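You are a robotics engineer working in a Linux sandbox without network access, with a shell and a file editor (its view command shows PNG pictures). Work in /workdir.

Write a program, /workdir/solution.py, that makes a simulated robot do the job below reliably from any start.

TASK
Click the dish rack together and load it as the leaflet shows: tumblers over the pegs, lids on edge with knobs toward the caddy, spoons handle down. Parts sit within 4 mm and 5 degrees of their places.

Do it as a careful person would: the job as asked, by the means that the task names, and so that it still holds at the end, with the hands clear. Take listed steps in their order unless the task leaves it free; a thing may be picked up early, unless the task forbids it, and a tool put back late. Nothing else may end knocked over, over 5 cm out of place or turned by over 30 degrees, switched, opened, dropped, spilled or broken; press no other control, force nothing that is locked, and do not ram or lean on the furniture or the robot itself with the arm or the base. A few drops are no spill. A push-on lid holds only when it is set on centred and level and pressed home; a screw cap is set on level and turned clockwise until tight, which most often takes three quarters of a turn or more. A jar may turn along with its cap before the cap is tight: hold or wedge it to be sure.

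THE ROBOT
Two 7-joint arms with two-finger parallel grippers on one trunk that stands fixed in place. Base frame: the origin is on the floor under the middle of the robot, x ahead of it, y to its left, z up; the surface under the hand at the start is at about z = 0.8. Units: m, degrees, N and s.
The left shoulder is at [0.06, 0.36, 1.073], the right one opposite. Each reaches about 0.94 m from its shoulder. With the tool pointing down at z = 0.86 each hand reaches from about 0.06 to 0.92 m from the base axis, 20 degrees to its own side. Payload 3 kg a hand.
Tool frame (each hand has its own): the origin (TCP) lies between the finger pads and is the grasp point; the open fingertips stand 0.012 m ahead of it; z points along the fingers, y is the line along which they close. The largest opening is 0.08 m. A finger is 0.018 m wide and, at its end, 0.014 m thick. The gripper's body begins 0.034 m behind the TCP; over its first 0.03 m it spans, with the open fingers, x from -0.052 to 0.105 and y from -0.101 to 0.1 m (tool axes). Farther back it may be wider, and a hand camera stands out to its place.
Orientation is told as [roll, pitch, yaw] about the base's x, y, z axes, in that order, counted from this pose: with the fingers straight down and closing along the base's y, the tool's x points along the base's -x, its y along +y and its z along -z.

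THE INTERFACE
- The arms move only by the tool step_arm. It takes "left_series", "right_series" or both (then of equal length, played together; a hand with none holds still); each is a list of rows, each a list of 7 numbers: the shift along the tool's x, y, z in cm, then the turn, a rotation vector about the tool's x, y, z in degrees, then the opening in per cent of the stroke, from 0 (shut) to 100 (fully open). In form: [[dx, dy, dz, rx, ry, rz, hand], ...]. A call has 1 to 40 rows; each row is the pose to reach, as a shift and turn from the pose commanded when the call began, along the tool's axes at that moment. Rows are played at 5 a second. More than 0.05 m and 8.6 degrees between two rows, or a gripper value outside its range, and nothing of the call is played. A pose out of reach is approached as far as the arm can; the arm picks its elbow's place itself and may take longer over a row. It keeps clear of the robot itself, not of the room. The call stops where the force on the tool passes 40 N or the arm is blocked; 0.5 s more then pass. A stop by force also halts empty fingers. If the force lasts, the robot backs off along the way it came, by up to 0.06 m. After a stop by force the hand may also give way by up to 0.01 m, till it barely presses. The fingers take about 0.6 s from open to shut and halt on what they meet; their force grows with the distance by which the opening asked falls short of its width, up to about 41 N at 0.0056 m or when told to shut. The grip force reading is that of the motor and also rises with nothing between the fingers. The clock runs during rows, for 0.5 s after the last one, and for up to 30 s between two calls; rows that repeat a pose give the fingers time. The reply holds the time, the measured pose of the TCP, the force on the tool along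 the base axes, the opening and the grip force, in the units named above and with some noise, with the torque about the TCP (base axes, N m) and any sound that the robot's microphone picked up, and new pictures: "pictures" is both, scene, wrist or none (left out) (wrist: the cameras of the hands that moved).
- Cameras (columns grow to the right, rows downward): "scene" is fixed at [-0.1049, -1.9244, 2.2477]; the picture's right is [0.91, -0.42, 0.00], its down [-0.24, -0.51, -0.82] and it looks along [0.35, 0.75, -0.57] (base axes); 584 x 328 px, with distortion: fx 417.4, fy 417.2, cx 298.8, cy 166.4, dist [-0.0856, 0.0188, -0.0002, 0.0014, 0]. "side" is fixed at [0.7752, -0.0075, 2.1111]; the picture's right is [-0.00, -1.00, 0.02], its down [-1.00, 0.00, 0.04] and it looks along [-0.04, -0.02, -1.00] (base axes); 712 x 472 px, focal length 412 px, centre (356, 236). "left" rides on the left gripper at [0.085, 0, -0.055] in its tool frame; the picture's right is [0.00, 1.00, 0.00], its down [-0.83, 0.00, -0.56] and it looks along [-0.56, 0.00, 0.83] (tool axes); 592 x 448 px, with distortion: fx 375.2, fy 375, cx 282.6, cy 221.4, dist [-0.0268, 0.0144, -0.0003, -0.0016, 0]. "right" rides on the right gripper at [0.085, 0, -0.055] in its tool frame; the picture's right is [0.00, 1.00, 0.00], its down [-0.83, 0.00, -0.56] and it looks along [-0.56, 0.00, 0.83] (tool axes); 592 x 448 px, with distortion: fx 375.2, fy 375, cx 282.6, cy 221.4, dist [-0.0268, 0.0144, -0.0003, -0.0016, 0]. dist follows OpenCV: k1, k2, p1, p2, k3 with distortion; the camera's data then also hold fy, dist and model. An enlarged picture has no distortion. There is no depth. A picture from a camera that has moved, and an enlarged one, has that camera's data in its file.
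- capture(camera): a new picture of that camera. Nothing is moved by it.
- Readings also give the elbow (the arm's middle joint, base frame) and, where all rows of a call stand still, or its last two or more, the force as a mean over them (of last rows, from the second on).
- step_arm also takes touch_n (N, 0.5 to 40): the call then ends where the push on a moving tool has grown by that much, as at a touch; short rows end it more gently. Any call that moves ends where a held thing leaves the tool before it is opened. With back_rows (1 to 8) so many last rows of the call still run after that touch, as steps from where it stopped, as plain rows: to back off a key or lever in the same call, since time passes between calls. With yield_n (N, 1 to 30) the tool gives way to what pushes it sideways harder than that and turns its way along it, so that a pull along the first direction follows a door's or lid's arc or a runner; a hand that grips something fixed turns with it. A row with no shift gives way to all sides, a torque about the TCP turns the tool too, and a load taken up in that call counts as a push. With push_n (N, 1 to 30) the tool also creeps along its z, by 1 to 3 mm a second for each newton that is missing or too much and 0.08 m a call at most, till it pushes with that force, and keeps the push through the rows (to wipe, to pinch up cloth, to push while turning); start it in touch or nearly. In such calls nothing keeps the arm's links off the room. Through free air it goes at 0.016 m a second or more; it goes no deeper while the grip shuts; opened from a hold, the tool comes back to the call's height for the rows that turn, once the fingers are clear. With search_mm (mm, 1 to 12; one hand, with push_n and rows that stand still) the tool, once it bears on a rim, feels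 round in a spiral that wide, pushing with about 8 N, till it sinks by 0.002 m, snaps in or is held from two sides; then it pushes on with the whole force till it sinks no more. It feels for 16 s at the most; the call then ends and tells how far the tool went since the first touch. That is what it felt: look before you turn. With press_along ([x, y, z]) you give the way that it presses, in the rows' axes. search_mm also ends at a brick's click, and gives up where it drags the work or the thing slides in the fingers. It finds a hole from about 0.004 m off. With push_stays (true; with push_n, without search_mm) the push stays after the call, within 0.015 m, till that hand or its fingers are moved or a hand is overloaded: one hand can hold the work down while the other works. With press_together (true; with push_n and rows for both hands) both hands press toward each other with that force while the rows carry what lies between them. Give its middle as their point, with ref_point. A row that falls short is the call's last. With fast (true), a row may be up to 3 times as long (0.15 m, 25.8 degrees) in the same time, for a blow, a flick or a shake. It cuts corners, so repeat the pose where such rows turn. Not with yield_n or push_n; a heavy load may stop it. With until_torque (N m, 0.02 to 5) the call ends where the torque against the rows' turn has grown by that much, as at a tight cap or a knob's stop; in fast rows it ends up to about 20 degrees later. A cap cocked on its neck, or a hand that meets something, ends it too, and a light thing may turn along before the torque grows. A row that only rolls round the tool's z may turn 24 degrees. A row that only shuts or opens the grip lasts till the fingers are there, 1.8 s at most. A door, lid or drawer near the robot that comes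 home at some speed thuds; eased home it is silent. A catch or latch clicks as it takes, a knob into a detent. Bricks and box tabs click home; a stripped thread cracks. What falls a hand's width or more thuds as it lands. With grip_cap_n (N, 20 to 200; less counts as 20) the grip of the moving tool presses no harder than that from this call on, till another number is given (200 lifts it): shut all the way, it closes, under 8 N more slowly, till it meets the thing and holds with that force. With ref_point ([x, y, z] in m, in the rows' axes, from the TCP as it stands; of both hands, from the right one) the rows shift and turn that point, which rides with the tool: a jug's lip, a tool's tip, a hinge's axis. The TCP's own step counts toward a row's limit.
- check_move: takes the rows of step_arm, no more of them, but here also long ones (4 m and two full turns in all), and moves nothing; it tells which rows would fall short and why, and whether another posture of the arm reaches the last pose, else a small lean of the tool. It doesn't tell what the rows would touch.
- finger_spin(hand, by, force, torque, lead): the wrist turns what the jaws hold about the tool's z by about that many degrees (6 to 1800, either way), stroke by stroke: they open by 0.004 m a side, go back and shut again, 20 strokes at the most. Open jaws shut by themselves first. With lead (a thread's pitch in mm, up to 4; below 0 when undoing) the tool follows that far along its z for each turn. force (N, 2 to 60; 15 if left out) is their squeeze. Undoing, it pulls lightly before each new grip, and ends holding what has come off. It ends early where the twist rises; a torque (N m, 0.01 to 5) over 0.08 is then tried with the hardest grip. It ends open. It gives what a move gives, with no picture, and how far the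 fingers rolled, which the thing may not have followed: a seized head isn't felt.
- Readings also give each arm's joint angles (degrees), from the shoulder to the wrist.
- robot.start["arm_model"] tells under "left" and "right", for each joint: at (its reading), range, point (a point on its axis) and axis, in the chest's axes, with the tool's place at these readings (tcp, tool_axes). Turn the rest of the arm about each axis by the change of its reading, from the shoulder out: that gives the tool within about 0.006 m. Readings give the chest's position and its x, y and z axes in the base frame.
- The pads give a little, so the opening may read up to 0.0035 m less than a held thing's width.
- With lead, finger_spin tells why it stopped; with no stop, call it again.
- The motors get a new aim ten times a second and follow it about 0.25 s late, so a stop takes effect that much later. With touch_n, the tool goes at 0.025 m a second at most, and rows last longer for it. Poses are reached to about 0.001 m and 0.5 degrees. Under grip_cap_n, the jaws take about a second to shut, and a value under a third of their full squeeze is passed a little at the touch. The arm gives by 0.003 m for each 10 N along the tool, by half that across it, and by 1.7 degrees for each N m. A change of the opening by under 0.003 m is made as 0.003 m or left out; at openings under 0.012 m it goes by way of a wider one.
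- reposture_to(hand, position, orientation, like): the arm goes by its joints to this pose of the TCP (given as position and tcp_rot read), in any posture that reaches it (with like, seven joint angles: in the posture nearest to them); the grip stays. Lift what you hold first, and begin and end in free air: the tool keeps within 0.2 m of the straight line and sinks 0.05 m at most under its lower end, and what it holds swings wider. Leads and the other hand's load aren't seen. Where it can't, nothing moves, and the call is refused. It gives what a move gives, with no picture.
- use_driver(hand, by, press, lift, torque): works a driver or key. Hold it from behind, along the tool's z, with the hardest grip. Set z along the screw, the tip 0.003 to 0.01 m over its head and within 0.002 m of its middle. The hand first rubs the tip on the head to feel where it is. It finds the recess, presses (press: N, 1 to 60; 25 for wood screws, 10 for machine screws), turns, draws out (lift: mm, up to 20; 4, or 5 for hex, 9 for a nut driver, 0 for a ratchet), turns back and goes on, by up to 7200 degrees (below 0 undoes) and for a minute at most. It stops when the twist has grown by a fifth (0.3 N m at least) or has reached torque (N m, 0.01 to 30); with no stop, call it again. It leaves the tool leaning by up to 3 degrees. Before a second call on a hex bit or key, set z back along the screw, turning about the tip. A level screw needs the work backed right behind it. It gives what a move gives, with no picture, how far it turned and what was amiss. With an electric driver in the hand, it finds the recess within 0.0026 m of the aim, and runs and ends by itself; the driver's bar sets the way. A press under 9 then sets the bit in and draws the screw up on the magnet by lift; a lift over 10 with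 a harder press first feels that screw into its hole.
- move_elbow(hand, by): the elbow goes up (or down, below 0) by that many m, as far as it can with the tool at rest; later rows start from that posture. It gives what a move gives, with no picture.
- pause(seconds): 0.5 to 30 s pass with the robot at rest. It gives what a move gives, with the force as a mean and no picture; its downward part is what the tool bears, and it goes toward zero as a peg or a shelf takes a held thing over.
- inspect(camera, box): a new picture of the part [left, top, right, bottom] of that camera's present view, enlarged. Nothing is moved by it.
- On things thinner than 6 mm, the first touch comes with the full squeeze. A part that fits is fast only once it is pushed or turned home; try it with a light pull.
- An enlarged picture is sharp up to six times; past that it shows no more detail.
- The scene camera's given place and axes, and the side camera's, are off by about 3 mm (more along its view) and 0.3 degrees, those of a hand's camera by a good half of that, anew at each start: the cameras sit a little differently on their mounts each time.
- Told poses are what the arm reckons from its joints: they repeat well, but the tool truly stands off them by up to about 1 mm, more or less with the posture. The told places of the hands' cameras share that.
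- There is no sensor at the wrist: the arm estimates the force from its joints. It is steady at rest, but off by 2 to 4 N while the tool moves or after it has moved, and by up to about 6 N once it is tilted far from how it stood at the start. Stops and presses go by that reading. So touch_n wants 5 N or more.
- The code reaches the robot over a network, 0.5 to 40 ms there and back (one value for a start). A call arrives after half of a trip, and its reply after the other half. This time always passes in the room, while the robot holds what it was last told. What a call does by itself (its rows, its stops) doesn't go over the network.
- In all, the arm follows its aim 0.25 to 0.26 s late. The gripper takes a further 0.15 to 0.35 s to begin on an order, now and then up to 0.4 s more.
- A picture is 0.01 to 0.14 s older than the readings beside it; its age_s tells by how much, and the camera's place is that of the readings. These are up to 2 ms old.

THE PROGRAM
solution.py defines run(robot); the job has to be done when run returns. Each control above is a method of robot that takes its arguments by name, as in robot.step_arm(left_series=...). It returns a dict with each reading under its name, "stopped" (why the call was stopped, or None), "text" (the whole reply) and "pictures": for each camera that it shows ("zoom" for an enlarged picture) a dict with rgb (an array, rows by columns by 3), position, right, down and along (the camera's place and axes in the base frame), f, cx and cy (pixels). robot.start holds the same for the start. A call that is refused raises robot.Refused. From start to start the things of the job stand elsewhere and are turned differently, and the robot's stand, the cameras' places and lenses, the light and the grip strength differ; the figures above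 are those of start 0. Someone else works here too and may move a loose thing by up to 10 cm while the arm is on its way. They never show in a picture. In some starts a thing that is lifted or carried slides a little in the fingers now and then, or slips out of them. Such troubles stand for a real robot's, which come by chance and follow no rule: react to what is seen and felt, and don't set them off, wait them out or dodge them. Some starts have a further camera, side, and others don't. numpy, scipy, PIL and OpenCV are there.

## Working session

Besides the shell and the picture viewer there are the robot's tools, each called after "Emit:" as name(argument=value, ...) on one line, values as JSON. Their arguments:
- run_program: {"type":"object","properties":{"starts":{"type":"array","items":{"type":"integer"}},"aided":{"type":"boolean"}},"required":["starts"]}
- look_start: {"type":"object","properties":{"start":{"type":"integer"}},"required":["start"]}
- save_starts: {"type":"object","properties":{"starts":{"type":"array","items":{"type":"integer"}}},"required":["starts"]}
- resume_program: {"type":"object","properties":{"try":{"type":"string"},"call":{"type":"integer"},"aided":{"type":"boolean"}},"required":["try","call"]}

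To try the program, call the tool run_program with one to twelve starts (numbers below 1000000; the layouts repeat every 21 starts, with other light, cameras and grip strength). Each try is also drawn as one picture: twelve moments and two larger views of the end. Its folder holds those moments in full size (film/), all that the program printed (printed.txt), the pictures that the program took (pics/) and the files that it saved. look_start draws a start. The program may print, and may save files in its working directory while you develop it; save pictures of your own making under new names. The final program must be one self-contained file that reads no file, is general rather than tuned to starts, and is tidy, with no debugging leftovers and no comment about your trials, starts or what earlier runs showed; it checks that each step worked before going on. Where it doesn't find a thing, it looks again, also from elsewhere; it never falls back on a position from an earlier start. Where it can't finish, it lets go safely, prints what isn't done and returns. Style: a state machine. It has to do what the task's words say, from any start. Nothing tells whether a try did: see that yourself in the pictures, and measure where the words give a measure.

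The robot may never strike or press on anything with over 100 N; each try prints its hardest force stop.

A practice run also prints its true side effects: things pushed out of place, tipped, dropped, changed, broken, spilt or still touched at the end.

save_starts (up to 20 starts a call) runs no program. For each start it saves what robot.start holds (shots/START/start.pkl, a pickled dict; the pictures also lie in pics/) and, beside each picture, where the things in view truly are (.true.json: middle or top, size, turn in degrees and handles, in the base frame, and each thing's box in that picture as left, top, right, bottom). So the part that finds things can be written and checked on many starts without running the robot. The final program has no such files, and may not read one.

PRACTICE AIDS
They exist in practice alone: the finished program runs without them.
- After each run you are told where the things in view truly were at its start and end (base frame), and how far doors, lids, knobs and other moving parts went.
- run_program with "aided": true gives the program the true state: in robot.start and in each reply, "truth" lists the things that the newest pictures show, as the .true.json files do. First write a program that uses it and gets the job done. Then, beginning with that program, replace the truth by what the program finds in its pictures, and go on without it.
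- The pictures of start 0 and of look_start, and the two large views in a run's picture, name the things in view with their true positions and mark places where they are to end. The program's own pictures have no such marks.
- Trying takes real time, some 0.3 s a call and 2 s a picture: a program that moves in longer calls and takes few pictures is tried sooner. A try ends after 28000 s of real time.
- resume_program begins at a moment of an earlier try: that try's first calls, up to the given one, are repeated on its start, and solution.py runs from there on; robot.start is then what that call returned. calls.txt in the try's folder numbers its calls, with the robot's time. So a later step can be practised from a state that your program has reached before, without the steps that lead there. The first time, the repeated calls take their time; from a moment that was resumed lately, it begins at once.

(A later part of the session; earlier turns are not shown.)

```bash
cd /workdir && sed -n 1,420p src/50_job.py
```

```text
# ---------------------------------------------------------------- choosing moves

DETOUR_COST, HANDOVER_COST = 1.5, 4
HANDS_APART, LIFT_IN_PLACE = 0.012, 0.004


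@dataclass
class Move:
    """Which arm takes a thing with which grip, where it leaves it, and the other arm's move if that takes it over.

    That onward move begins aloft. A move in place rights the thing in its seat, lifts it out and sets it in anew.
    """
    cost: float
    arm: Arm
    thing: Thing
    grip: Grip
    start: np.ndarray = None
    take: Visit = None
    end: np.ndarray = None
    leave: Visit = None
    onward: "Move" = None
    aloft: bool = False
    in_place: bool = False

    @property
    def last(self):
        return self.onward.last if self.onward else self


def best(options):
    return min(filter(None, options), key=lambda move: move.cost, default=None)


def first(options):
    return next(filter(None, options), None)


def moves(arm, thing, grips, starts, ends, lift):
    """The cheapest move of one arm to each end that it can reach."""
    found = []
    take_cost, takes = arm.visits(thing, grips, starts, lift)
    usable = np.flatnonzero(np.isfinite(take_cost).any(1))
    if not len(usable):
        return found
    leave_cost, leaves = arm.visits(thing, [grips[g] for g in usable], ends)
    for e in np.flatnonzero(np.isfinite(leave_cost).any(0)):
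        found.append(min((Move(take_cost[g, s] + leave_cost[k, e]
                               + (np.abs(takes[g, s].q_loaded - leaves[k, e].q_loaded).max() / 100) ** 2,
                               arm, thing, grips[g], starts[s], takes[g, s], ends[e], leaves[k, e])
                          for k, g in enumerate(usable) if np.isfinite(leave_cost[k, e])
                          for s in np.flatnonzero(np.isfinite(take_cost[g]))), key=lambda move: move.cost))
    return found


def cheapest(cell, thing, grips, goals, handicap=None, lift=None):
    """The best move of either arm that brings the thing to one of the goals, or None."""
    starts, ends = thing.kind.alike([thing.T]), thing.kind.alike(goals)
    found = [move for arm in cell.arms for move in moves(arm, thing, grips, starts, ends, lift)]
    for move in found:
        move.cost += handicap(move.end) if handicap else 0
    return best(found)


def halts(arm, thing, grips, places):
    """For each grip that serves the thing at one of the places, a move that begins and ends there; cheapest first."""
    places = thing.kind.alike(places)
    costs, visits = arm.visits(thing, grips, places)
    found = [Move(costs[g, p], arm, thing, grips[g], places[p], visits[g, p], places[p], visits[g, p])
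             for g, p in enumerate(costs.argmin(1)) if np.isfinite(costs[g, p])]
    return sorted(found, key=lambda move: move.cost)


def parking(cell, thing):
    """Free places on the table, the roomiest and nearest to both arms first."""
    places = np.array([pose(x, y, TABLE, rz=yaw) @ rest.T for x in np.arange(0.46, 1.0, 0.025)
                       for y in np.arange(-0.28, 0.45, 0.025) for rest in thing.kind.rests
                       for yaw in range(0, rest.yaws[-1] + 1, 30)])
    room = np.concatenate([cell.room(thing, some) for some in np.array_split(places, 60)])
    order = np.argsort(norm(places[:, :2, 3] - (0.62, 0.1), axis=1) - 10 * room)
    return places[order[room[order] > 0.012]]


def refuge(cell, move):
    """A move that begins where the load of this one can be put: back where it stood or, if it lay, at a free place."""
    kind = move.thing.kind
    free = parking(cell, move.thing)[:60] if kind.steady and Thing(kind, move.start).fallen else ()
    back = None if move.aloft or move.in_place else move
    return len(free) and first(halts(move.arm, move.thing, [move.grip], free)) or back


def by_way_of_table(cell, thing, goals):
    """The first of two moves that bring a thing to a goal by setting it down in between, with the cost of both."""
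    kind = thing.kind
    grips = [*kind.grips, *(kind.spares if thing.fallen else ())]
    there, onward = ([found for arm in cell.arms if (found := halts(arm, thing, *end))]
                     for end in ((grips, [thing.T]), (kind.grips, goals)))
    if not (there and onward and kind.steady):
        return None

    def costs(options, places):
        total = np.vstack([found[0].arm.visits(thing, [move.grip for move in found], kind.alike(places))[0]
                           + [[move.cost] for move in found] for found in options])
        return total.reshape(len(total), len(places), -1).min((0, 2))

    places, batch = parking(cell, thing), 4000 // (len(kind.grips) * len(kind.twins))
    least, place = np.inf, None
    for k in range(0, min(len(places), 40 * batch), batch):
        if least < 5 + k / batch:
            break
        some = places[k:k + batch]
        total = costs(there, some)
        if np.isfinite(total).any():
            total[np.isfinite(total)] += costs(onward, some[np.isfinite(total)])
        if total.min() < least:
            least, place = total.min(), some[total.argmin()]
    move = None if place is None else cheapest(cell, thing, grips, [place])
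    return move and replace(move, cost=least + DETOUR_COST)


def meeting(giving, taking, twin):
    """Join a move of one arm to a move of the other in free air, where the thing counts as turned by twin."""
    thing, cell = giving.thing, giving.arm.cell
    rng, tools = cell.rng, np.array([giving.grip.T, twin @ taking.grip.T])
    aims = [(0.3, -2 * move.arm.chain.shoulder[1], -0.6) for move in (giving, taking)]
    spots = rng.uniform((0.52, -0.25, 0.96), (0.72, 0.3, 1.26), (300, 3))
    spots = spots[cell.gaps(spots[:, None], 0.09, [thing]) > 0.03][:48]
    places = np.array([pose(*spot) for spot in spots])
    for place in places:
        aimed = Rotation.align_vectors(unit(rng.normal(aims, 0.4)), rng.normal(tools[:, :3, 2], 0.01))
        place[:3, :3] = aimed[0].as_matrix()
    places = places @ pose(*-thing.kind.solid.middle)
    total, visits = 8 * (spots[:, 2] - TABLE) + 30 * np.maximum(0.62 - spots[:, 0], 0), []
    for move, T in zip((giving, taking), tools):
        cost, found = move.arm.holds(thing, move.grip, places @ T)
        total, visits = total + move.cost + cost, [*visits, found]
    for k in np.argsort(total)[:np.isfinite(total).sum()]:
        links, radii = giving.arm.body(visits[0][k].q_loaded)
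        others, sizes = taking.arm.body([visits[1][k].q_loaded, visits[1][k].q_empty])
        gaps, at_hover = (cdist(links[0], centres) - radii[:, None] - sizes for centres in others)
        skin, arms = carry(places[k], thing.kind.solid.skin), np.vstack([links[0, len(HAND):], others[0, len(HAND):]])
        if min(gaps[len(HAND):].min(), gaps[:, len(HAND):].min(), cdist(skin, arms).min() - radii[-1],
               cell.gaps(skin, 0.0, [thing])) > 0.03 and at_hover[2 * len(FINGER):].min() > 0.025:
            return replace(giving, cost=total[k] + HANDOVER_COST, end=places[k], leave=visits[0][k],
                           onward=replace(taking, start=places[k] @ twin, take=visits[1][k], aloft=True))
    return None


def relays(givings, takings):
    """Moves that begin as one of givings and go on, in the other hand, as one of takings."""
    def swept(grip, twin):
        centres, radii = hand_balls(np.array([twin @ grip.T @ pose(z=-back) for back in (0, 0.04)]), grip.opening)
        return centres.reshape(-1, 3), np.tile(radii, 2)

    pairs = []
    for giving, taking in itertools.product(givings, takings):
        own, radii = swept(giving.grip, pose())
        gap, turn = max(((cdist(own, swept(taking.grip, pose(rz=turn))[0]) - radii[:, None] - radii).min(), turn)
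                        for turn in giving.thing.kind.twins)
        if gap > HANDS_APART:
            pairs.append((giving.cost + taking.cost + 0.03 / gap, giving, taking, pose(rz=turn)))
    return list(filter(None, (meeting(*pair) for _, *pair in sorted(pairs, key=lambda pair: pair[0])[:20])))


def by_way_of_hand(cell, thing, goals):
    """The first of the moves that bring a thing to a goal by passing it to the other hand, and back if need be."""
    grips = [*thing.kind.grips, *thing.kind.spares]
    firsts = {arm: halts(arm, thing, grips, [thing.T]) for arm in cell.arms}
    lasts = {arm: halts(arm, thing, thing.kind.grips, goals)[:3] for arm in cell.arms}
    once = best(move for arm in cell.arms for move in relays(firsts[arm], lasts[arm.other]))
    return once or best(move for arm in cell.arms if firsts[arm] for move in relays(
        firsts[arm][:10], relays([Move(grip.cost, arm.other, thing, grip) for grip in grips], lasts[arm][:1])))


def way_round(cell, thing, goals, needed):
    """The best detour. Only a fallen thing, or one that has no other way, is passed from hand to hand."""
    parked = by_way_of_table(cell, thing, goals)
    return best([parked, by_way_of_hand(cell, thing, goals)]) if thing.fallen or needed and not parked else parked


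def rack_places(cell, base):
    """Where the base can stand so that the arms reach every seat, and a handicap for such a pose."""
    def handicap(T):
        return (((T[0, 3] - 0.76) / 0.02) ** 2 + ((T[1, 3] + 0.1) / 0.06) ** 2 + (wrap(heading(T), 180) / 8) ** 2
                + 4 * math.exp(-cell.room(base, T[None])[0] / 0.012))

    places = np.array([pose(x, y, TABLE, rz=yaw) for x in np.arange(0.73, 0.805, 0.01)
                       for y in np.arange(-0.22, 0.01, 0.01) for yaw in range(-12, 13, 4)])
    places = places[cell.room(base, places) > 0.004]
    if not len(places):
        raise Trouble("there is no room for the rack")
    return sorted(places, key=handicap)[:12], handicap


# ---------------------------------------------------------------- the job

SURVEY = {
    "left": [((0.50, 0.38), 0.46, 0, 72, 0), ((0.86, 0.33), 0.50, 10, 60, 180), ((0.83, 0.08), 0.50, -25, 58, 0),
             ((0.52, 0.02), 0.44, -80, 68, 0), ((0.56, 0.20), 0.46, 0, 86, 0), ((0.68, 0.36), 0.44, 35, 66, 60)],
    "right": [((0.52, -0.62), 0.46, 0, 72, 0), ((0.80, -0.55), 0.48, -10, 60, 180), ((0.83, -0.18), 0.50, 25, 58, 0),
              ((0.52, -0.15), 0.44, 80, 68, 0), ((0.56, -0.40), 0.46, 0, 86, 0), ((0.62, -0.60), 0.44, -60, 66, 0)],
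}
REVIEW = {"left": [(-35, 35), (0, 45)], "right": [(20, 40), (60, 25)]}
SEARCH_ORDER = (BASE, BASKET, SMALL_LID, LARGE_LID, SPOON, CADDY, PANEL, TUMBLER)
STANDING_SLACK = (0.004, 0.004, 0.0005, 0.3, 0.3, 3)
HELD_SLACK = (0.003, 0.0012, 0.003, 1, 5, 1)
PASSED_SLACK = (0.004, 0.003, 0.004, 3, 6, 3)
RACK_SLACK = (0.003, 0.003, 0.0012, 0.2, 0.2, 0.8)
SEATED_SLACK = (0.002, 0.002, 0.001, 2, 2, 2)
GROPES = np.array([(0, 0, 0), (0, 0, 0), (0, 1.5, 0), (0, -1.5, 0), (1.5, 0, 0), (-1.5, 0, 0)]) / 1000
MOST_ATTEMPTS, MOST_TOUCH_UPS, MOST_SURVEYS, MOST_TROUBLES = 7, 3, 16, 20


class Job:
    """The state machine: each state is a method that returns the next one, or None at the end."""

    def __init__(self, robot):
        self.cell = Cell(robot)
        self.seats = leaflet()
        self.move = self.entry = self.last_seen = None
        self.close_ups = []
        self.parks = self.in_doubt = self.review_due = False
        self.surveys = self.troubles = self.jams = 0

    def run(self):
        state = self.survey
        while state:
            try:
                state = state()
            except (Trouble, self.cell.robot.Refused) as trouble:
                print(f"{state.__name__}: {trouble}")
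                self.troubles += 1
                state = self.recover if self.troubles < MOST_TROUBLES else self.finish
                if self.troubles > MOST_TROUBLES + 2:
                    break
        undone = [seat.name + " (in, but askew)" * bool(seat.thing) for seat in self.seats
                  if not seat.thing or seat.askew]
        print("Not done: " + ", ".join(undone) if undone else "The rack is clicked together and loaded.")

    # -- states

    def survey(self):
        """Look over the table with both hands and find the parts whose places aren't known."""
        cell, views = self.cell, self.tour() + self.close_ups
        if not self.surveys:
            balance(views, cell.arms)
            calibrate(views, cell.arms)
        if self.rack:
            frame = [thing for thing in self.rack if thing.kind in (BASE, PANEL, BASKET)]
            match, = fit(views, [Guess(frame, LYING_SLACK)], cell.things, reach=0.016)
            if match.support > 0.4:
                self.shift_rack(match.move)
        doubted = [thing for kind in SEARCH_ORDER for thing in self.loose(kind) if self.in_doubt]
        self.surveys, self.in_doubt = self.surveys + 1, False
        scan = Scan(views, [thing for thing in cell.things if thing not in doubted])
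        cell.things = scan.known
        scan.confirm(doubted)
        if not self.find(MAT):
            scan.find_furnishings()
        for kind in SEARCH_ORDER:
            scan.find(kind, self.missing(kind))
        if self.seat.carrier and self.missing(self.seat.kind):
            self.search_seat(scan)
        for kind in SEARCH_ORDER if self.last_seen is not None else ():
            for fall in kind.falls:
                for _ in range(self.missing(kind)):
                    if not scan.find_fallen(kind, fall, self.last_seen):
                        break
        panels = [panel.T for panel in self.loose(PANEL)]
        if len(panels) == 2 and not self.find(HOLDER) and apart(*panels)[0] < 0.08:
            cell.things.append(Thing(HOLDER, pose(*sum(panels)[:2, 3] / 2, TABLE, rz=heading(panels[0]))))
        complete = self.find(MAT) and not any(self.missing(kind) for kind in SEARCH_ORDER)
        return self.choose if complete or self.surveys % 3 == 0 else self.survey

    def choose(self):
        """Plan a move that straightens a thing in its seat, or brings one to the next empty seat or nearer to it."""
        cell, seat = self.cell, self.seat
        self.move, self.jams = None, 0
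        if not self.in_doubt and self.plan_touch_up():
            return self.approach
        if self.review_due and not (seat and seat.roomy):
            return self.review
        if seat is None or seat.attempts >= MOST_ATTEMPTS or self.surveys > MOST_SURVEYS:
            return self.finish
        loose = self.loose(seat.kind)
        if self.in_doubt or not loose:
            return self.survey
        if seat.roomy and any(map(seat.takes, loose)):
            seat.thing = first(filter(seat.takes, loose))
            return self.choose
        seat.attempts += 1
        self.review_due |= seat.roomy
        if seat.carrier:
            base = self.rack[0].T
            self.shift_rack(pose(*base[:2, 3], TABLE, rz=heading(base)) @ inv(base))
            goals, handicap = [seat.T @ entry for entry in seat.entries], seat.handicap
        else:
            goals, handicap = rack_places(cell, loose[0])
        loose.sort(key=lambda thing: (self.turn(thing), norm(thing.middle - goals[0][:3, 3])))
        for _, things in itertools.groupby(loose, self.turn):
            things = [thing for thing in things if not self.in_the_way(thing, goals[0])]
            direct = first(cheapest(cell, thing, seat.kind.grips, goals, handicap) for thing in things)
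            awkward = not direct or seat.carrier and direct.cost > 6.5 and not self.parks
            detour = first(way_round(cell, thing, goals, not direct) for thing in things[:1 if direct else None]
                           if awkward)
            self.move = best([direct, detour])
            if self.move:
                break
        else:
            self.think_again(loose)
            raise Trouble(f"no arm can bring a {seat.kind.name} to its seat")
        self.parks = self.move is detour
        self.entry = seat.carrier and inv(seat.T) @ self.move.last.end
        return self.approach

    def approach(self):
        """Close in on the thing, checking on the way that it is still there."""
        move, arm, thing = self.move, self.move.arm, self.move.thing
        thing.T = move.start
        arm.other.travel(arm.other.home)
        if arm.opening < 0.08:
            arm.set_jaws(0.08)
        arm.travel(move.take.q_empty)
        self.locate(STANDING_SLACK)
        arm.opening, catch = move.take.grip.opening, move.take.grip.T
        stopped = arm.line(shifted(thing.T @ catch, 0.35 * move.take.way), pace=0.03)["stopped"]
        if not stopped:
            match = settle([arm.look()], thing, self.cell.things, STANDING_SLACK)
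            if match.support < 0.25:
                raise Trouble(f"the {thing.kind.name} is no longer where it was")
            thing.T = move.start = match.move @ thing.T
            stopped = arm.line(thing.T @ catch, touch_n=10)["stopped"]
        if stopped and apart(arm.T, thing.T @ catch)[0] > 0.004:
            self.cell.snags.append(thing.T @ catch)
            raise Trouble(f"the hand met something on its way to the {thing.kind.name}")
        return self.grasp

    def grasp(self):
        """Shut the jaws and lift the thing; one that stands askew in its seat is first set upright there."""
        move, arm, thing = self.move, self.move.arm, self.move.thing
        arm.set_jaws(0.0)
        held, excess = inv(arm.T) @ thing.T, arm.width - move.grip.width
        if move.take.heave.any():
            arm.nudge(move.take.heave, pace=0.012)
            held, excess = inv(move.grip.T), min(arm.width - move.grip.width, 0)
        if abs(excess) > 0.0035:
            self.cell.snags.append(thing.T @ move.take.grip.T)
            raise Trouble(f"the jaws missed the {thing.kind.name}")
        arm.load, arm.held, arm.grip = thing, held, move.grip
        if move.in_place:
            arm.nudge((0, 0, LIFT_IN_PLACE))
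            arm.line(raised(self.goal, LIFT_IN_PLACE) @ inv(held), pace=0.004)
        for height, pace in ((0.01, 0.01), (thing.kind.lift - 0.01, 0.03)):
            if arm.nudge((0, 0, height), pace=pace)["stopped"]:
                raise Trouble(f"the {thing.kind.name} didn't come up")
        return self.carry

    def carry(self):
        """Take the thing to the hover over its new place."""
        self.move.arm.travel(self.move.leave.q_loaded)
        return self.hand_over if self.move.onward else self.align if self.bound_for_rack else self.set_down

    def hand_over(self):
        """Let the other hand take the thing, then open the first one and take it away."""
        move, onward, thing = self.move, self.move.onward, self.move.thing
        giver, taker, twin = move.arm, onward.arm, inv(move.end) @ onward.start
        self.post_watcher(thing.middle)
        self.measure([giver.look(), taker.look()], PASSED_SLACK)
        taker.travel(onward.take.q_empty)
        taker.opening = onward.grip.opening
        for back, options in ((0.35 * thing.kind.hover, {}), (0, {"touch_n": 10})):
            self.measure([taker.look(), giver.look()], PASSED_SLACK)
            contact = thing.T @ twin @ onward.grip.T @ pose(z=-back)
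            if taker.line(contact, pace=0.02, **options)["stopped"] and apart(taker.T, contact)[0] > 0.004:
                raise Trouble(f"the hand met something on its way to the {thing.kind.name}")
        taker.set_jaws(0.0)
        if abs(taker.width - onward.grip.width) > 0.0035:
            raise Trouble(f"the jaws missed the {thing.kind.name}")
        giver.load, taker.load, taker.held, taker.grip = None, thing, inv(taker.T) @ thing.T @ twin, onward.grip
        self.move, self.parks = onward, bool(onward.onward)
        giver.set_jaws(move.grip.opening)
        giver.line(giver.T @ pose(z=-thing.kind.hover), pace=0.025)
        giver.set_jaws(0.08)
        giver.travel(giver.home)
        return self.carry

    def set_down(self):
        """Stand the thing on the table."""
        move, arm = self.move, self.move.arm
        try:
            self.measure([arm.look()])
        except Trouble:
            if not self.in_doubt:
                raise
        landing = shifted(move.end @ move.leave.grip.T, move.leave.heave) @ inv(move.grip.T) @ inv(arm.held)
        arm.line(raised(landing, 0.025), pace=0.02)
        arm.line(raised(landing, -0.004), pace=0.003, touch_n=7)
        arm.load, move.thing.T = None, move.end
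        return self.release

    def align(self):
        """Bring the thing just over its seat, measuring both with the cameras of the two hands."""
        arm, load = self.move.arm, self.move.thing
        skin = carry(load.T, load.kind.solid.skin)
        near = np.vstack([carry(thing.T, thing.kind.solid.skin) for thing in self.landmarks()])
        self.post_watcher((load.middle + carry(self.move.end, load.kind.solid.middle)) / 2,
                          near[np.argsort(cdist(near, skin).min(1))[:40]])
        for _ in range(2):
            self.measure([arm.look(), arm.other.look()])
            if not arm.fits(self.goal @ inv(arm.held)):
                raise Trouble(f"the {load.kind.name} has slid too far in the fingers")
            arm.line(raised(self.goal, load.kind.depth + 0.011) @ inv(arm.held), pace=0.02)
        return self.insert

    def insert(self):
        """Lower the thing into its seat; a panel is pressed till it clicks."""
        arm, seat = self.move.arm, self.seat
        reply = arm.line(self.goal @ inv(arm.held), touch_n=8)
        short = arm.load.T[2, 3] - self.goal[2, 3]
```

```bash
cd /workdir && sed -n 420,670p src/50_job.py
```

```text
        short = arm.load.T[2, 3] - self.goal[2, 3]
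        if short > 0.01:
            if self.jams + 1 == len(GROPES):
                raise Trouble(f"the {seat.kind.name} doesn't go into its seat")
            self.jams += 1
            arm.nudge((0, 0, seat.kind.lift - short), pace=0.02)
            return self.align
        if seat.kind is PANEL:
            pushes = (arm.nudge((0, 0, -0.002), hold=1) for _ in range(16))
            seat.clicked = any("snap" in reply["text"] for reply in itertools.chain([reply], pushes))
            arm.nudge((0, 0, 0.0003 * max(arm.read("force")[2], 0)))
        arm.load, self.move.thing.T = None, seat.T
        return self.release

    def release(self):
        """Let go and draw the hand back."""
        move, arm = self.move, self.move.arm
        arm.set_jaws(move.leave.grip.opening)
        if move.leave.heave.any():
            arm.nudge(-move.leave.heave, pace=0.012)
        arm.nudge(move.leave.way, pace=0.025)
        arm.set_jaws(0.08)
        return self.choose if self.in_doubt else self.check

    def check(self):
        """See where the thing has come to rest, and count the seat as filled if it is there."""
        arm, seat, thing = self.move.arm, self.seat, self.move.thing
        if self.bound_for_rack:
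            turn = pose(rz=wrap(heading(self.entry), 180))
            self.match([arm.look(), arm.other.look()], thing, [seat.T @ lean @ turn for lean in seat.leans],
                       STANDING_SLACK if seat.kind is TUMBLER else SEATED_SLACK)
            if seat.takes(thing):
                seat.thing = thing
        else:
            self.locate(LYING_SLACK)
            if not self.parks:
                seat.thing, thing.T = thing, thing.T @ pose(rz=180 * (thing.T[0, 0] < 0))
        return self.choose

    def review(self):
        """Measure the lids and spoons again, as later work may have shaken them."""
        cell, basket = self.cell, self.find(BASKET)[0]
        self.review_due = False
        cell.go_home()
        views = [view for arm in cell.arms for view in arm.look_round(
            [(basket.middle + (0, 0, 0.07), 0.38, *sight, 0) for sight in REVIEW[arm.side]])]
        if not views:
            raise Trouble("no hand can look at the rack")
        self.shift_rack(fit(views, [Guess([basket], RACK_SLACK)], cell.things, views[0])[0].move)
        for seat in (seat for seat in self.seats if seat.roomy and seat.thing):
            thing, seat.thing, self.last_seen = seat.thing, None, seat.T[:2, 3]
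            self.match(views, thing, [thing.T, *(seat.T @ lean for lean in seat.leans)], SEATED_SLACK)
            if not seat.takes(thing):
                raise Trouble(f"the {thing.kind.name} has left its seat")
            seat.thing = thing
        return self.choose

    def recover(self):
        """Back the hand out of what went wrong; what it still holds is put down or, failing that, tried again."""
        self.in_doubt = True
        if self.move:
            move, arm = self.move, self.move.arm
            self.last_seen = move.thing.middle[:2]
            if self.seat.clicked:
                self.seat.thing, move.thing.T, arm.load = move.thing, self.seat.T, None
            if arm.load:
                if move.onward:
                    arm.other.set_jaws(move.onward.grip.opening)
                    arm.other.back_out(0.06)
                arm.back_out(arm.load.kind.lift)
                arm.other.travel(arm.other.home)
                if spot := refuge(self.cell, move):
                    self.move, self.parks = replace(move, end=spot.start, leave=spot.take, onward=None), True
                self.in_doubt, self.jams = bool(spot), 0
                return self.carry
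            arm.set_jaws(max(move.take.grip.opening, arm.opening))
            arm.back_out(0.1)
        return self.choose

    def finish(self):
        """Lower what is still held till it rests, let go, and take both hands away."""
        for arm in sorted(self.cell.arms, key=lambda arm: arm.T[2, 3]):
            if arm.load:
                for _ in range(4):
                    if arm.nudge((0, 0, -0.15), touch_n=7)["stopped"]:
                        break
                arm.load = None
                arm.set_jaws(self.move.grip.opening)
                arm.back_out(0.1)
            arm.travel(arm.home)

    # -- helpers of the states

    @property
    def seat(self):
        """The first empty seat."""
        return next((seat for seat in self.seats if not seat.thing), None)

    @property
    def rack(self):
        return [seat.thing for seat in self.seats if seat.thing]

    @property
    def bound_for_rack(self):
        return self.move and self.seat.carrier and not self.parks

    @property
    def goal(self):
        """Where the load is to go; after a jam, a little to one side."""
        return shifted(self.seat.T @ self.entry, GROPES[self.jams])

    def find(self, kind):
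        return [thing for thing in self.cell.things if thing.kind is kind]

    def loose(self, kind):
        return [thing for thing in self.find(kind) if thing not in self.rack]

    def missing(self, kind):
        return sum(seat.kind is kind for seat in self.seats) - len(self.find(kind))

    def turn(self, thing):
        """A fallen thing comes last, when it has most room round it, but first if it lies in or by the rack."""
        return thing.fallen * (-1 if set(self.cell.touching(thing, 0.03)) & set(self.rack) else 1)

    def in_the_way(self, thing, goal):
        """Whether another loose thing lies where this one is to go."""
        there = set(self.cell.touching(Thing(thing.kind, goal))) - {thing, *self.rack}
        return any(other.fallen for other in there if other.kind.grips)

    def plan_touch_up(self):
        """Plan to straighten the first thing that stands askew and can be gripped there; tell whether there is one."""
        for seat in itertools.takewhile(lambda seat: seat.thing, self.seats):
            if seat.askew and seat.touch_ups < MOST_TOUCH_UPS:
                grips = [*seat.kind.grips, *seat.kind.spares]
                goals = [seat.T @ entry for entry in seat.entries if apart(entry, pose())[1] < SQUARE[2]]
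                if move := cheapest(self.cell, seat.thing, grips, goals, seat.handicap, LIFT_IN_PLACE):
                    self.move, self.entry = replace(move, in_place=True), inv(seat.T) @ move.end
                    self.parks, self.review_due = False, True
                    seat.thing, seat.touch_ups = None, seat.touch_ups + 1
                    return True
        return False

    def think_again(self, loose):
        """Where no move is found, fallen things are looked for anew, and those in roomy seats are taken to give way."""
        for thing in (thing for thing in loose if thing.fallen):
            self.last_seen = thing.middle[:2]
            self.cell.things.remove(thing)
        for seat in (seat for seat in self.seats if seat.roomy and seat.thing):
            seat.thing.T = seat.T

    def shift_rack(self, move):
        for thing in self.rack:
            thing.T = move @ thing.T

    def landmarks(self):
        """The things by which the seat is told."""
        further = {TUMBLER: PANEL, BASKET: PANEL, SPOON: BASKET}.get(self.seat.kind)
        return [self.seat.carrier.thing] + [thing for thing in self.rack if thing.kind is further]

    def tour(self):
        """Pictures of the table and of where a thing was lost, from above all on it and from new sides each time."""
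        cell, seat = self.cell, self.seat
        swing = (0, 25, -25)[self.surveys % 3]
        lost = [] if self.last_seen is None else [(*self.last_seen, ground(self.rack, self.last_seen))]
        perhaps = [Thing(UNSEEN, pose(z=TABLE)), *([Thing(seat.kind, seat.T)] if seat.carrier else [])]
        cell.go_home()
        with cell.supposing(self.rack + perhaps):
            return [view for arm in cell.arms for view in arm.look_round(
                [((*spot, TABLE), far, azimuth + swing, *rest) for spot, far, azimuth, *rest in SURVEY[arm.side]]
                + [(point, 0.4, azimuth + swing, 68, 0) for point in lost for azimuth in (-50, 50)])]

    def search_seat(self, scan):
        """A thing that was lost over its seat may have ended in it after all."""
        seat = self.seat
        if self.last_seen is None or norm(self.last_seen - seat.T[:2, 3]) > 0.12:
            return
        things = [Thing(seat.kind, seat.T @ lean) for lean in seat.leans]
        matches = [fit(scan.views, [Guess([thing], ASLANT_SLACK)], scan.known, reach=0.01)[0] for thing in things]
        thing, match = max(zip(things, matches), key=lambda pair: pair[1].support)
        if match.support > 0.5:
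            thing.T = match.move @ thing.T
            scan.explain(thing)
            if seat.takes(thing):
                seat.thing = thing

    def post_watcher(self, target, points=()):
        """Send the free hand to where it sees the thing of the move, and these points, from another side."""
        arm, thing = self.move.arm, self.move.thing
        skin = carry(thing.T, thing.kind.solid.skin)
        points = np.array([*points, *skin[::max(len(skin) // 40, 1)]]) + (0, 0, 0.003)
        reach = 0.3 + norm(thing.kind.solid.high - thing.kind.solid.low) / 4
        stances = np.array([(reach + more, azimuth, elevation, 0, 6 * more) for more in (0, 0.1)
                            for azimuth in range(-120, 121, 20) for elevation in (20, 35, 50)], float)
        rays = np.array([pose(ry=90 + elevation, rz=azimuth)[:3, 2] for _, azimuth, elevation, _, _ in stances])
        own = unit(target - (arm.T @ CAMERA)[:3, 3])
        stances[:, 4] += 2 * (rays @ own) ** 2 - 10 * arm.sight(target - stances[:, :1] * rays, points)
        q = arm.other.viewpoint(target, stances)
        if q is not None:
            arm.other.travel(q)

    def locate(self, slack):
        """Find the thing of the move anew from the hand over it and, if that leaves a doubt, from the other hand.

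        If a fallen thing doesn't lie as was thought, these pictures are kept for the next search.
        """
        arm, thing = self.move.arm, self.move.thing
        views, self.close_ups = [arm.look()], []
        match = settle(views, thing, self.cell.things, slack)
        if match.support > 0.2 and match.weakest < 0.33:
            self.post_watcher(thing.middle)
            views.append(arm.other.look())
            match = settle(views, thing, self.cell.things, slack, views[0])
            arm.other.travel(arm.other.home)
        if match.weakest < 0.22:
            self.close_ups = views if thing.fallen else []
            raise Trouble(f"the {thing.kind.name} is no longer where it was")
        thing.T = match.move @ thing.T

    def match(self, views, thing, poses, slack, frame=None):
        """Fit a thing, trying these poses in turn, and with it the rack if a move is bound there."""
        others, tries = [other for other in self.cell.things if other is not thing], []
        rack = [Guess(self.landmarks(), RACK_SLACK)] if self.bound_for_rack else []

        def attempt(T):
            found, *marks = fit(views, [Guess([Thing(thing.kind, T)], slack, frame), *rack], others, views[0])
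            T = found.move @ T
            merit = found.support + sum(mark.support for mark in marks) / 3 - min(apart(poses[0], T)[1], 15) / 100
            tries.append((-merit, len(tries), T, found.support, marks))
            return found.support > 0.8

        if not any(attempt(T) for T in poses):
            attempt(min(tries)[2])
        *_, T, support, marks = min(tries)
        if support < 0.3:
            raise Trouble(f"the {thing.kind.name} isn't seen where it should be")
        thing.T = T
        for mark in marks:
            if mark.support < 0.28:
                raise Trouble("the rack is no longer where it was")
            self.shift_rack(mark.move)

    def measure(self, views, slack=HELD_SLACK):
        """Find how the load sits in the hand, however it has slid."""
        arm = self.move.arm
        self.match(views, arm.load, [arm.T @ pose(ry=slide) @ arm.held for slide in (0, -5, 5, -10, 10)], slack, arm.T)
        arm.held = inv(arm.T) @ arm.load.T


def run(robot):
    Job(robot).run()
```

```bash
cd /workdir && sed -n 1,330p src/20_vision.py
```

```text
# ---------------------------------------------------------------- pictures

GLOBE = unit([p for p in itertools.product(range(-2, 3), repeat=3) if any(p)])
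LYING_SLACK = (0.01, 0.01, 0.0005, 0.3, 0.3, 8)
FALLEN_SLACK = (0.01, 0.01, 0.01, 10, 10, 10)
ASLANT_SLACK = (0.004, 0.004, 0.003, 3, 3, 3)
VIEW_SLACK = (0.0004, 0.0004, 0.0004, 0.06, 0.06, 0.06)
OTHER_ARM_SLACK = (0.0015, 0.0015, 0.001, 0.2, 0.2, 0.2)


class View:
    """A picture of a hand camera, with the balls of the robot that may stand in it."""

    def __init__(self, picture, arm, balls):
        self.rgb = np.ascontiguousarray(picture["rgb"])
        self.height, self.width = self.rgb.shape[:2]
        self.focal = np.array([picture["f"], picture.get("fy", picture["f"])], float)
        self.centre = np.array([picture["cx"], picture["cy"]], float) - 0.5
        self.dist = np.array(picture.get("dist", np.zeros(5)), float)
        self.told = np.eye(4)
        axes = np.column_stack([picture[k] for k in ("right", "down", "along")])
        self.told[:3, :3] = Rotation.from_matrix(axes).as_matrix()
        self.told[:3, 3] = picture["position"]
        self.arm = arm
        self.robot_depth = np.full((self.height, self.width), np.inf, np.float32)
        centres, radii = self.local(balls[0]), balls[1] + 0.003
        for k in np.argsort(-centres[:, 2]):
            if centres[k, 2] > 0:
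                self.fill(self.robot_depth, centres[k] + radii[k] * GLOBE, centres[k, 2])

    @property
    def T(self):
        return self.told @ self.arm.mount

    def local(self, points):
        return carry(inv(self.T), points)

    def pixels(self, local):
        depth = np.maximum(local[..., 2], 0.005)
        x, y = local[..., 0] / depth, local[..., 1] / depth
        k1, k2, p1, p2, k3 = self.dist
        r = np.minimum(x * x + y * y, 1.5)
        near = r < 1.5
        bent = np.stack([x * k + near * (2 * p1 * x * y + p2 * (r + 2 * x * x)),
                         y * k + near * (p1 * (r + 2 * y * y) + 2 * p2 * x * y)], -1)
        return bent * self.focal + self.centre

    def project(self, points):
        return self.pixels(self.local(points))

    def fill(self, image, local, value):
        corners = cv2.convexHull(np.round(np.clip(self.pixels(local), -2e4, 2e4) * 8).astype(np.int32))
        cv2.fillConvexPoly(image, corners, float(value), shift=3)

    def lookup(self, image, uv):
        u, v = np.moveaxis(np.round(np.clip(uv, 0, (self.width - 1, self.height - 1))).astype(int), -1, 0)
        return image[v, u]

    def sees(self, points, things=()):
        """Which points are in the picture and hidden neither by the robot nor by these things."""
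        local = self.local(points)
        uv = self.pixels(local)
        seen = (local[..., 2] > 0.02) & (uv > 3).all(-1) & (uv < (self.width - 4, self.height - 4)).all(-1)
        seen &= self.lookup(self.robot_depth, uv) > local[..., 2]
        for thing in things:
            seen[seen] = ~thing.hides(self.T[:3, 3], points[seen])
        return seen

    def layer(self, mix):
        """The picture, smoothed a little, as a mix of its colours or, with no mix, in colour."""
        rgb = cv2.GaussianBlur(self.rgb.astype(np.float32) / 255, (0, 0), 0.7)
        return rgb if mix is None else rgb @ np.array(mix, np.float32)

    def tones(self):
        """Lightness, blueness and redness of each pixel against the bare table, as log ratios."""
        log = np.log(cv2.GaussianBlur(self.rgb.astype(np.float32), (0, 0), 1.0) + 6)
        return log @ np.array([(1 / 3, -1, 1), (1 / 3, 0, -1), (1 / 3, 1, 0)], np.float32) - self.arm.table_tone


def sample(image, uv):
    uv = uv.astype(np.float32)
    return cv2.remap(image, uv[..., 0], uv[..., 1], cv2.INTER_LINEAR, borderMode=cv2.BORDER_REPLICATE)


def outline(view, pieces, T, others, spacing=3.0):
    """Visible points on the outer contour of the pieces: their place on the thing and their normal in the picture."""
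    points, normals = [np.zeros((0, 3))], [np.zeros((0, 2))]
    covered = np.zeros((view.height, view.width), np.uint8)
    eye = inv(view.T) @ T
    for piece in pieces:
        local = carry(eye, piece)
        uv = view.pixels(local)
        if local[:, 2].min() < 0.01 or (uv.max(0) < 0).any() or (uv.min(0) > (view.width, view.height)).any():
            continue
        view.fill(covered, local, 1)
        a = cv2.convexHull(uv.astype(np.float32), returnPoints=False).ravel()
        b = np.roll(a, -1)
        edges = uv[b] - uv[a]
        lengths = norm(edges, axis=1) + 1e-9
        ends = np.cumsum(lengths)
        marks = np.arange(spacing / 2, min(ends[-1], 2e4), spacing)
        k = np.searchsorted(ends, marks)
        share = (1 - (ends[k] - marks) / lengths[k])[:, None]
        za, zb = local[a[k], 2:], local[b[k], 2:]
        share = share * za / (share * za + (1 - share) * zb)
        points.append(piece[a[k]] * (1 - share) + piece[b[k]] * share)
        normal = np.c_[edges[k, 1], -edges[k, 0]] / lengths[k, None]
        normals.append(normal * np.sign(((uv[a[k]] - uv.mean(0)) * normal).sum(1))[:, None])
    points, normals = np.vstack(points), np.vstack(normals)
    beside = view.pixels(carry(eye, points)) + 2.0 * normals
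    outer = np.flatnonzero(view.lookup(covered, beside) == 0)
    outer = outer[np.unique(np.floor(beside[outer] / (0.8 * spacing)) @ (1, 1e5), return_index=True)[1]]
    outer = outer[view.sees(carry(T, points[outer]), others)]
    return points[outer], normals[outer]


def edge_offsets(image, uv, normals, reach):
    """How far along each normal the picture's edge lies, and how strong it is."""
    steps = np.arange(-reach - 1.5, reach + 1.6, 0.5)
    tangents = normals[:, ::-1] * (1, -1)
    line = uv[:, None] + steps[None, :, None] * normals[:, None]
    profile = sum(sample(image, line + side * tangents[:, None]) for side in (-1.3, 0, 1.3)) / 3
    fall = profile[:, :-4] - profile[:, 4:]
    fall = norm(fall, axis=-1) / 1.4 if fall.ndim == 3 else fall
    steps = steps[2:-2]
    peak = (fall[:, 1:-1] >= fall[:, :-2]) & (fall[:, 1:-1] > fall[:, 2:])
    k = 1 + np.argmax(peak * fall[:, 1:-1] * np.exp(-0.5 * (steps[1:-1] / reach) ** 2), axis=1)
    rows = np.arange(len(k))
    before, here, after = fall[rows, k - 1], fall[rows, k], fall[rows, k + 1]
    offset = steps[k] + np.clip(0.25 * (after - before) / np.maximum(2 * here - before - after, 1e-6), -0.5, 0.5)
    return offset, np.maximum(here, 0) * peak[rows, k - 1]


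@dataclass
class Guess:
    """Things that, as one body, may be off by slack (m and degrees) along and about the axes of a frame."""
    things: list
    slack: tuple
    frame: np.ndarray = None

    def __post_init__(self):
        if self.frame is None:
            self.frame = pose(*self.things[0].middle)

    def move(self, step):
        return self.frame @ twist(step) @ inv(self.frame)


@dataclass
class Match:
    """The move that fits, the share of the contour that the pictures bear out, and the length of that contour.

    Weakest is that share among the stretches of contour that fix the least certain level direction.
    """
    move: np.ndarray
    support: float = 0.0
    weakest: float = 0.0
    length: int = 0

    @property
    def proof(self):
        return min(self.support, self.weakest + 0.15)


def fit(views, guesses, others=(), exact=None, reach=0.006):
    """Find how the guessed things must move for their marks to lie on the edges in the pictures.

    Every view but the exact one may be a little off as a whole, the more so if it is the other arm's.
    """
    movers = guesses + [Guess([], (0,) * 6 if view is exact else VIEW_SLACK if exact is None or view.arm is exact.arm
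                              else OTHER_ARM_SLACK, guesses[0].frame) for view in views]
    others = [other for other in others if all(other not in guess.things for guess in guesses)]
    sigma = np.concatenate([np.r_[mover.slack[:3], np.radians(mover.slack[3:])] for mover in movers]) + 1e-7
    offset = np.zeros((len(movers), 6))
    layer = functools.cache(View.layer)
    for reach in reach / 2 ** np.arange(round(math.log2(reach / 0.0004))):
        moves = [np.array([mover.move(now + step) for step in 1e-5 * np.eye(7, 6, -1)])
                 for mover, now in zip(movers, offset)]
        parts = [(g, thing.T, Thing(thing.kind, moves[g][0] @ thing.T))
                 for g, guess in enumerate(guesses) for thing in guess.things]
        rows, facts, swelling = [], [], []
        for (g, guessed, thing), (v, view) in itertools.product(parts, enumerate(views, len(guesses))):
            screens = others + thing.screens + [other for _, _, other in parts if other is not thing]
            T = moves[v][0] @ thing.T
            for pieces, stuff in thing.kind.marks:
                points, normals = outline(view, pieces, T, screens)
                if len(points) < 6:
                    continue
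                local = view.local(carry(T, points))
                uv, zoom = view.pixels(local), view.focal[0] / np.median(local[:, 2])
                span = float(np.clip(reach * zoom, 2.5, 20))
                miss, strength = edge_offsets(layer(view, stuff.edge), uv, normals, span)
                row = np.zeros((len(miss), len(movers), 6))
                for k, nudged in ((g, moves[v][0] @ moves[g][1:] @ guessed), (v, moves[v][1:] @ thing.T)):
                    row[:, k] = ((view.project(carry(nudged, points)) - uv) * normals).sum(2).T * 1e5
                rows.append(row.reshape(len(miss), -1))
                facts.append(np.broadcast_arrays(miss, np.clip(strength / 0.04 - 0.3, 0, 1), span / 3.5, g))
                swelling.append(0.2 + 0.0002 * zoom)
        if not rows:
            return [Match(np.eye(4)) for _ in guesses]
        miss, weight, scale, owner = np.hstack(facts)
        J = np.c_[np.vstack(rows), np.repeat(np.eye(len(rows)), [len(row) for row in rows], 0)]
        stiffness = np.r_[sigma, swelling] ** -2
        pull = stiffness * np.r_[offset.ravel(), np.zeros(len(rows))]
        step = np.zeros(J.shape[1])
        for _ in range(8):
            w = 0.1 * weight / (scale ** 2 + (miss - J @ step) ** 2)
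            step = np.linalg.solve(J.T * w @ J + np.diag(stiffness), J.T * w @ miss - pull)
        offset = offset + step[:offset.size].reshape(-1, 6)
    borne = weight * (np.abs(miss - J @ step) < 1.4 * scale)
    matches = []
    for g, guess in enumerate(guesses):
        level = unit(J[owner == g, 6 * g:6 * g + 3]) @ guess.frame[:2, :3].T
        shares = eigvalsh(level.T * borne[owner == g] @ level, level.T @ level + np.eye(2))
        support = borne[owner == g].sum() / max(len(level), 1)
        matches.append(Match(guess.move(offset[g]), support, shares[0], len(level)))
    return matches


def settle(views, thing, others, slack, exact=None):
    """Fit a thing that stands level or, if that is borne out clearly better, lies aslant as on the mat's edge."""
    match, = fit(views, [Guess([thing], slack)], others, exact)
    if match.support < 0.8:
        aslant, = fit(views, [Guess([thing], ASLANT_SLACK)], others, exact)
        sunk = not thing.fallen and (thing.middle - carry(aslant.move, thing.middle))[2] > 0.003
        if aslant.support > match.support + 0.1 and not sunk:
            return aslant
    return match


# ---------------------------------------------------------------- the table seen from above

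class Plan:
    """A grid over the table, in which pictures are redrawn as if seen from straight above."""

    def __init__(self, grain, low=(0.36, -0.92), high=(1.2, 0.66)):
        self.grain, self.low = grain, np.array(low)
        self.xy = np.stack(np.meshgrid(*(np.arange(a, b, grain) for a, b in zip(low, high)), indexing="ij"), -1)

    def locate(self, view, height):
        """The pixels of the grid's points at a height, and which of them the view sees steeply enough."""
        points = np.dstack([self.xy, np.full(self.xy.shape[:2], TABLE + height)])
        seen = view.T[2, 3] - TABLE > 0.6 * norm(points - view.T[:3, 3], axis=-1)
        uv = np.zeros(self.xy.shape, np.float32)
        uv[seen] = view.project(points[seen])
        seen[seen] = view.sees(points[seen])
        return uv, seen

    def redraw(self, view, image):
        uv, seen = self.locate(view, 0.0)
        return sample(image, uv), seen


def grain_matches(plan, first, second):
    """Places where a patch of the table's grain lies in two redrawn pictures."""
    (a, seen_a), (b, seen_b) = first, second
    both = cv2.erode((seen_a & seen_b).astype(np.uint8), np.ones((37, 37)), borderValue=0)
    pairs = []
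    for i, j in np.argwhere(both[::28, ::28]) * 28:
        score = cv2.matchTemplate(b[i - 18:i + 19, j - 18:j + 19], a[i - 11:i + 12, j - 11:j + 12],
                                  cv2.TM_CCOEFF_NORMED)
        u, v = np.unravel_index(score.argmax(), score.shape)
        if score[u, v] > 0.75 and 0 < u < 14 and 0 < v < 14:
            peak = score[u - 1:u + 2, v - 1:v + 2]
            slope = np.array([peak[2, 1] - peak[0, 1], peak[1, 2] - peak[1, 0]]) / 2
            skew = (peak[0, 2] + peak[2, 0] - peak[0, 0] - peak[2, 2]) / 4
            bend = np.array([[2 * peak[1, 1] - peak[0, 1] - peak[2, 1], skew],
                             [skew, 2 * peak[1, 1] - peak[1, 0] - peak[1, 2]]])
            if np.linalg.eigvalsh(bend)[0] > 0.04:
                shift = np.linalg.solve(bend, slope) + (u - 7, v - 7)
                pairs.append((plan.xy[i, j], plan.xy[i, j] + plan.grain * shift))
    return np.array(pairs).reshape(-1, 2, 2)


def calibrate(views, arms):
    """Correct the cameras' mounts so that all pictures agree on where the table's grain lies."""
    plan = Plan(0.0012)
    drawn = [plan.redraw(view, view.layer(BLACK.edge)) for view in views]
    unknowns = 6 * (len(arms) + len(views))
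    rows, misses = [np.zeros((0, unknowns))], [np.zeros(0)]
    for a, b in itertools.combinations(range(len(views)), 2):
        pairs = grain_matches(plan, drawn[a], drawn[b])
        J = np.zeros((len(pairs), 2, unknowns))
        for k, spots, sign in ((a, pairs[:, 0], 1), (b, pairs[:, 1], -1)):
            rays = views[k].local(np.c_[spots, np.full(len(spots), TABLE)])
            for n, step in enumerate(1e-5 * np.eye(6)):
                T = views[k].T @ twist(step)
                along = rays @ T[:3, :3].T
                moved = T[:2, 3] + along[:, :2] * (TABLE - T[2, 3]) / along[:, 2:]
                for first in (arms.index(views[k].arm), len(arms) + k):
                    J[:, :, 6 * first + n] += sign * (moved - spots) * 1e5
        rows.append(J.reshape(-1, unknowns))
        misses.append((pairs[:, 1] - pairs[:, 0]).ravel())
    J, miss = np.vstack(rows), np.concatenate(misses)
    sigma = np.repeat([0.0018, 0.003] * len(arms) + [0.0003, 0.0004] * len(views), 3)
    fix = np.zeros(unknowns)
    for scale in np.geomspace(0.003, 0.0003, 10):
        w = 0.3 * scale ** 2 / (scale ** 2 + (miss - J @ fix) ** 2) ** 2
        fix = np.linalg.solve(J.T * w @ J + np.diag(sigma ** -2), J.T * w @ miss)
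    for k, arm in enumerate(arms):
        arm.mount = arm.mount @ twist(fix[6 * k:6 * k + 6])


def balance(views, arms):
    """Take each camera's colour of the bare table, which is the commonest warm tone on it."""
    plan = Plan(0.008, (0.44, -0.65), (0.95, 0.48))
    for arm in arms:
        drawn = [plan.redraw(view, view.tones()) for view in views if view.arm is arm]
        tones = np.vstack([tone[seen] for tone, seen in drawn])
        warm = np.abs(tones[:, 1] - np.percentile(tones[:, 1], 22)) < 0.12
        arm.table_tone = arm.table_tone + np.median(tones[warm], 0)


# ---------------------------------------------------------------- finding things

LEVEL = 0.008


def ground(things, spots):
    """The height at which what falls on these spots comes to lie: on the table or in the basket."""
    height = np.full(spots.shape[:-1], TABLE)
    for basket in (thing for thing in things if thing.kind is BASKET):
        inside = (np.abs((spots - basket.T[:2, 3]) @ basket.T[:2, :2]) < BASKET.solid.high[:2]).all(-1)
        height[inside] = basket.T[2, 3] + 0.019
    return height
```

```bash
cd /workdir && cat dev/t430.py dev/t431.py dev/scene.py dev/sub.py; cat mk.sh
```

```text
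exec(open('/workdir/dev/scene.py').read())
run='065_start360'; arms=calibrated(run)
seats=leaflet(); seats[0].thing=Thing(BASE,pose(0.761,-0.102,TABLE,rz=0))
for s in seats[1:]: s.thing=Thing(s.kind,s.T)
basket=seats[9].thing
for names,k in ((['426_right','427_left'],10),(['429_right','430_left'],10),(['456_right','457_left'],11),(['459_right','460_left'],11)):
    views=picviews(run,arms,names); s=seats[k]
    tool=views[0].told@inv(CAMERA)
    print(names,'tool',R1(tool[:3,3]),np.round(roll_pitch_yaw(tool),1))
    res=[]
    for g in s.kind.grips[::3]:
        for slide in (0,-5,5,10,-10):
            T=tool@pose(ry=slide)@inv(g.T)
            for _ in range(2):
                m,r=fit(views,[Guess([Thing(s.kind,T)],HELD_SLACK,tool),Guess([basket],RACK_SLACK)],[seats[10].thing] if k==11 else [],views[0]); T=m.move@T
            D=inv(r.move@s.T)@T
            res.append((round(m.support,2),round(r.support,2),R1(r.move[:3,:3]@basket.middle+r.move[:3,3]-basket.middle),'lean %.1f'%(-math.degrees(math.asin(D[1,2]))),R1(D[:3,3]),"pitch in hand %.1f"%angle(T[:3,2],-tool[:3,2]),R1((inv(tool)@T@pose(z=0.029))[:3,3])))
    for r in sorted(res)[::-1][:4]: print('   ',*r)
exec(open('/workdir/dev/scene.py').read())
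run='065_start360'; arms=calibrated(run)
seats=leaflet(); seats[0].thing=Thing(BASE,pose(0.761,-0.102,TABLE,rz=0))
for s in seats[1:]: s.thing=Thing(s.kind,s.T)
basket=seats[9].thing
for names,k in ((['456_right','457_left'],11),(['459_right','460_left'],11)):
    views=picviews(run,arms,names); s=seats[k]
    tool=views[0].told@inv(CAMERA)
    g=s.kind.grips[2]
    def go(T,slack,reach,n=1):
        for _ in range(n):
            m,r=fit(views,[Guess([Thing(s.kind,T)],slack,tool),Guess([basket],RACK_SLACK)],[seats[10].thing],views[0],reach=reach); T=m.move@T
        D=inv(r.move@s.T)@T
        return (round(m.support,2),round(r.support,2),'lean %.1f'%(-math.degrees(math.asin(D[1,2]))),R1(D[:3,3]),"pitch in hand %.1f"%angle(T[:3,2],-tool[:3,2]),R1((inv(tool)@T@pose(z=0.029))[:3,3]))
    for x in (-0.007,0,0.007):
        for z in (-0.007,0,0.007):
            print(x,z,*go(tool@pose(x,0,z)@inv(g.T),HELD_SLACK,0.006))
    for reach in (0.006,0.012,0.02):
        for n in (1,2,3): print('wide',reach,n,*go(tool@inv(g.T),(0.008,0.0012,0.008,1,8,1),reach,n))
# rebuild a job from the pictures of a run without records: job=scene(run, base xy yaw, filled seats, last n pictures)
exec(open('/workdir/dev/frompics.py').read())
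import resource
def peak(): return resource.getrusage(resource.RUSAGE_SELF).ru_maxrss//1024
def first_things(run,arms):
    path=f'/tmp/first_{run}.pkl'
    if not os.path.exists(path):
        sc=Scan(picviews(run,arms,[n for n in runpics(run) if int(n.split('_')[0])>0][:12])); sc.find_furnishings()
        for kind in SEARCH_ORDER: sc.find(kind,sum(s.kind is kind for s in leaflet()))
        p=[t.T for t in sc.known if t.kind is PANEL]
        sc.known.append(Thing(HOLDER, pose(*sum(p)[:2, 3] / 2, TABLE, rz=heading(p[0]))))
        pickle.dump([(t.kind.name,t.T) for t in sc.known],open(path,'wb'))
    return [Thing(KINDS[k],T) for k,T in pickle.load(open(path,'rb'))]
def scene(run,base,filled,names,spot):
    arms=calibrated(run); first=first_things(run,arms)
    start=pickle.load(open('shots/%d/start.pkl'%(int(run.split('start')[1])%21),'rb'))
    job=Job(types.SimpleNamespace(start=start,Refused=KeyError)); seats=job.seats
    seats[0].thing=Thing(BASE,pose(base[0],base[1],TABLE,rz=base[2]))
    for s in seats[1:filled]: s.thing=Thing(s.kind,s.T)
    job.cell.things=job.rack+[t for t in first if t.kind in (MAT,STAND,HOLDER)]
    views=picviews(run,arms,names); job.tour=lambda: views; job.surveys=1; job.in_doubt=True; job.last_seen=np.array(spot)
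    print('before',peak(),'MB'); t=time.time(); job.survey(); print('survey %.0fs'%(time.time()-t),peak(),'MB')
    print(*[f'{x.kind.name}{R1(x.middle)}{heading(x.T):.0f}{" z"+R1(x.T[:3,2],1) if x.fallen else ""};' for x in job.cell.things if x not in job.rack],*['MISSING '+k.name for k in SEARCH_ORDER if job.missing(k)])
    return job,views
def sub(path, a, b):
    s=open(path).read(); assert s.count(a)==1, (path,s.count(a),a); open(path,'w').write(s.replace(a,b))
def between(path, a, b, new):
    s=open(path).read(); i=s.index(a); j=s.index(b,i); open(path,'w').write(s[:i]+new+s[j:])
H,S,P,V,K,A,J=['/workdir/src/'+x for x in ('00_head.py','10_shapes.py','15_parts.py','20_vision.py','30_kin.py','40_arm.py','50_job.py')]
#!/bin/bash
cat src/*.py "$@" > solution.py
```

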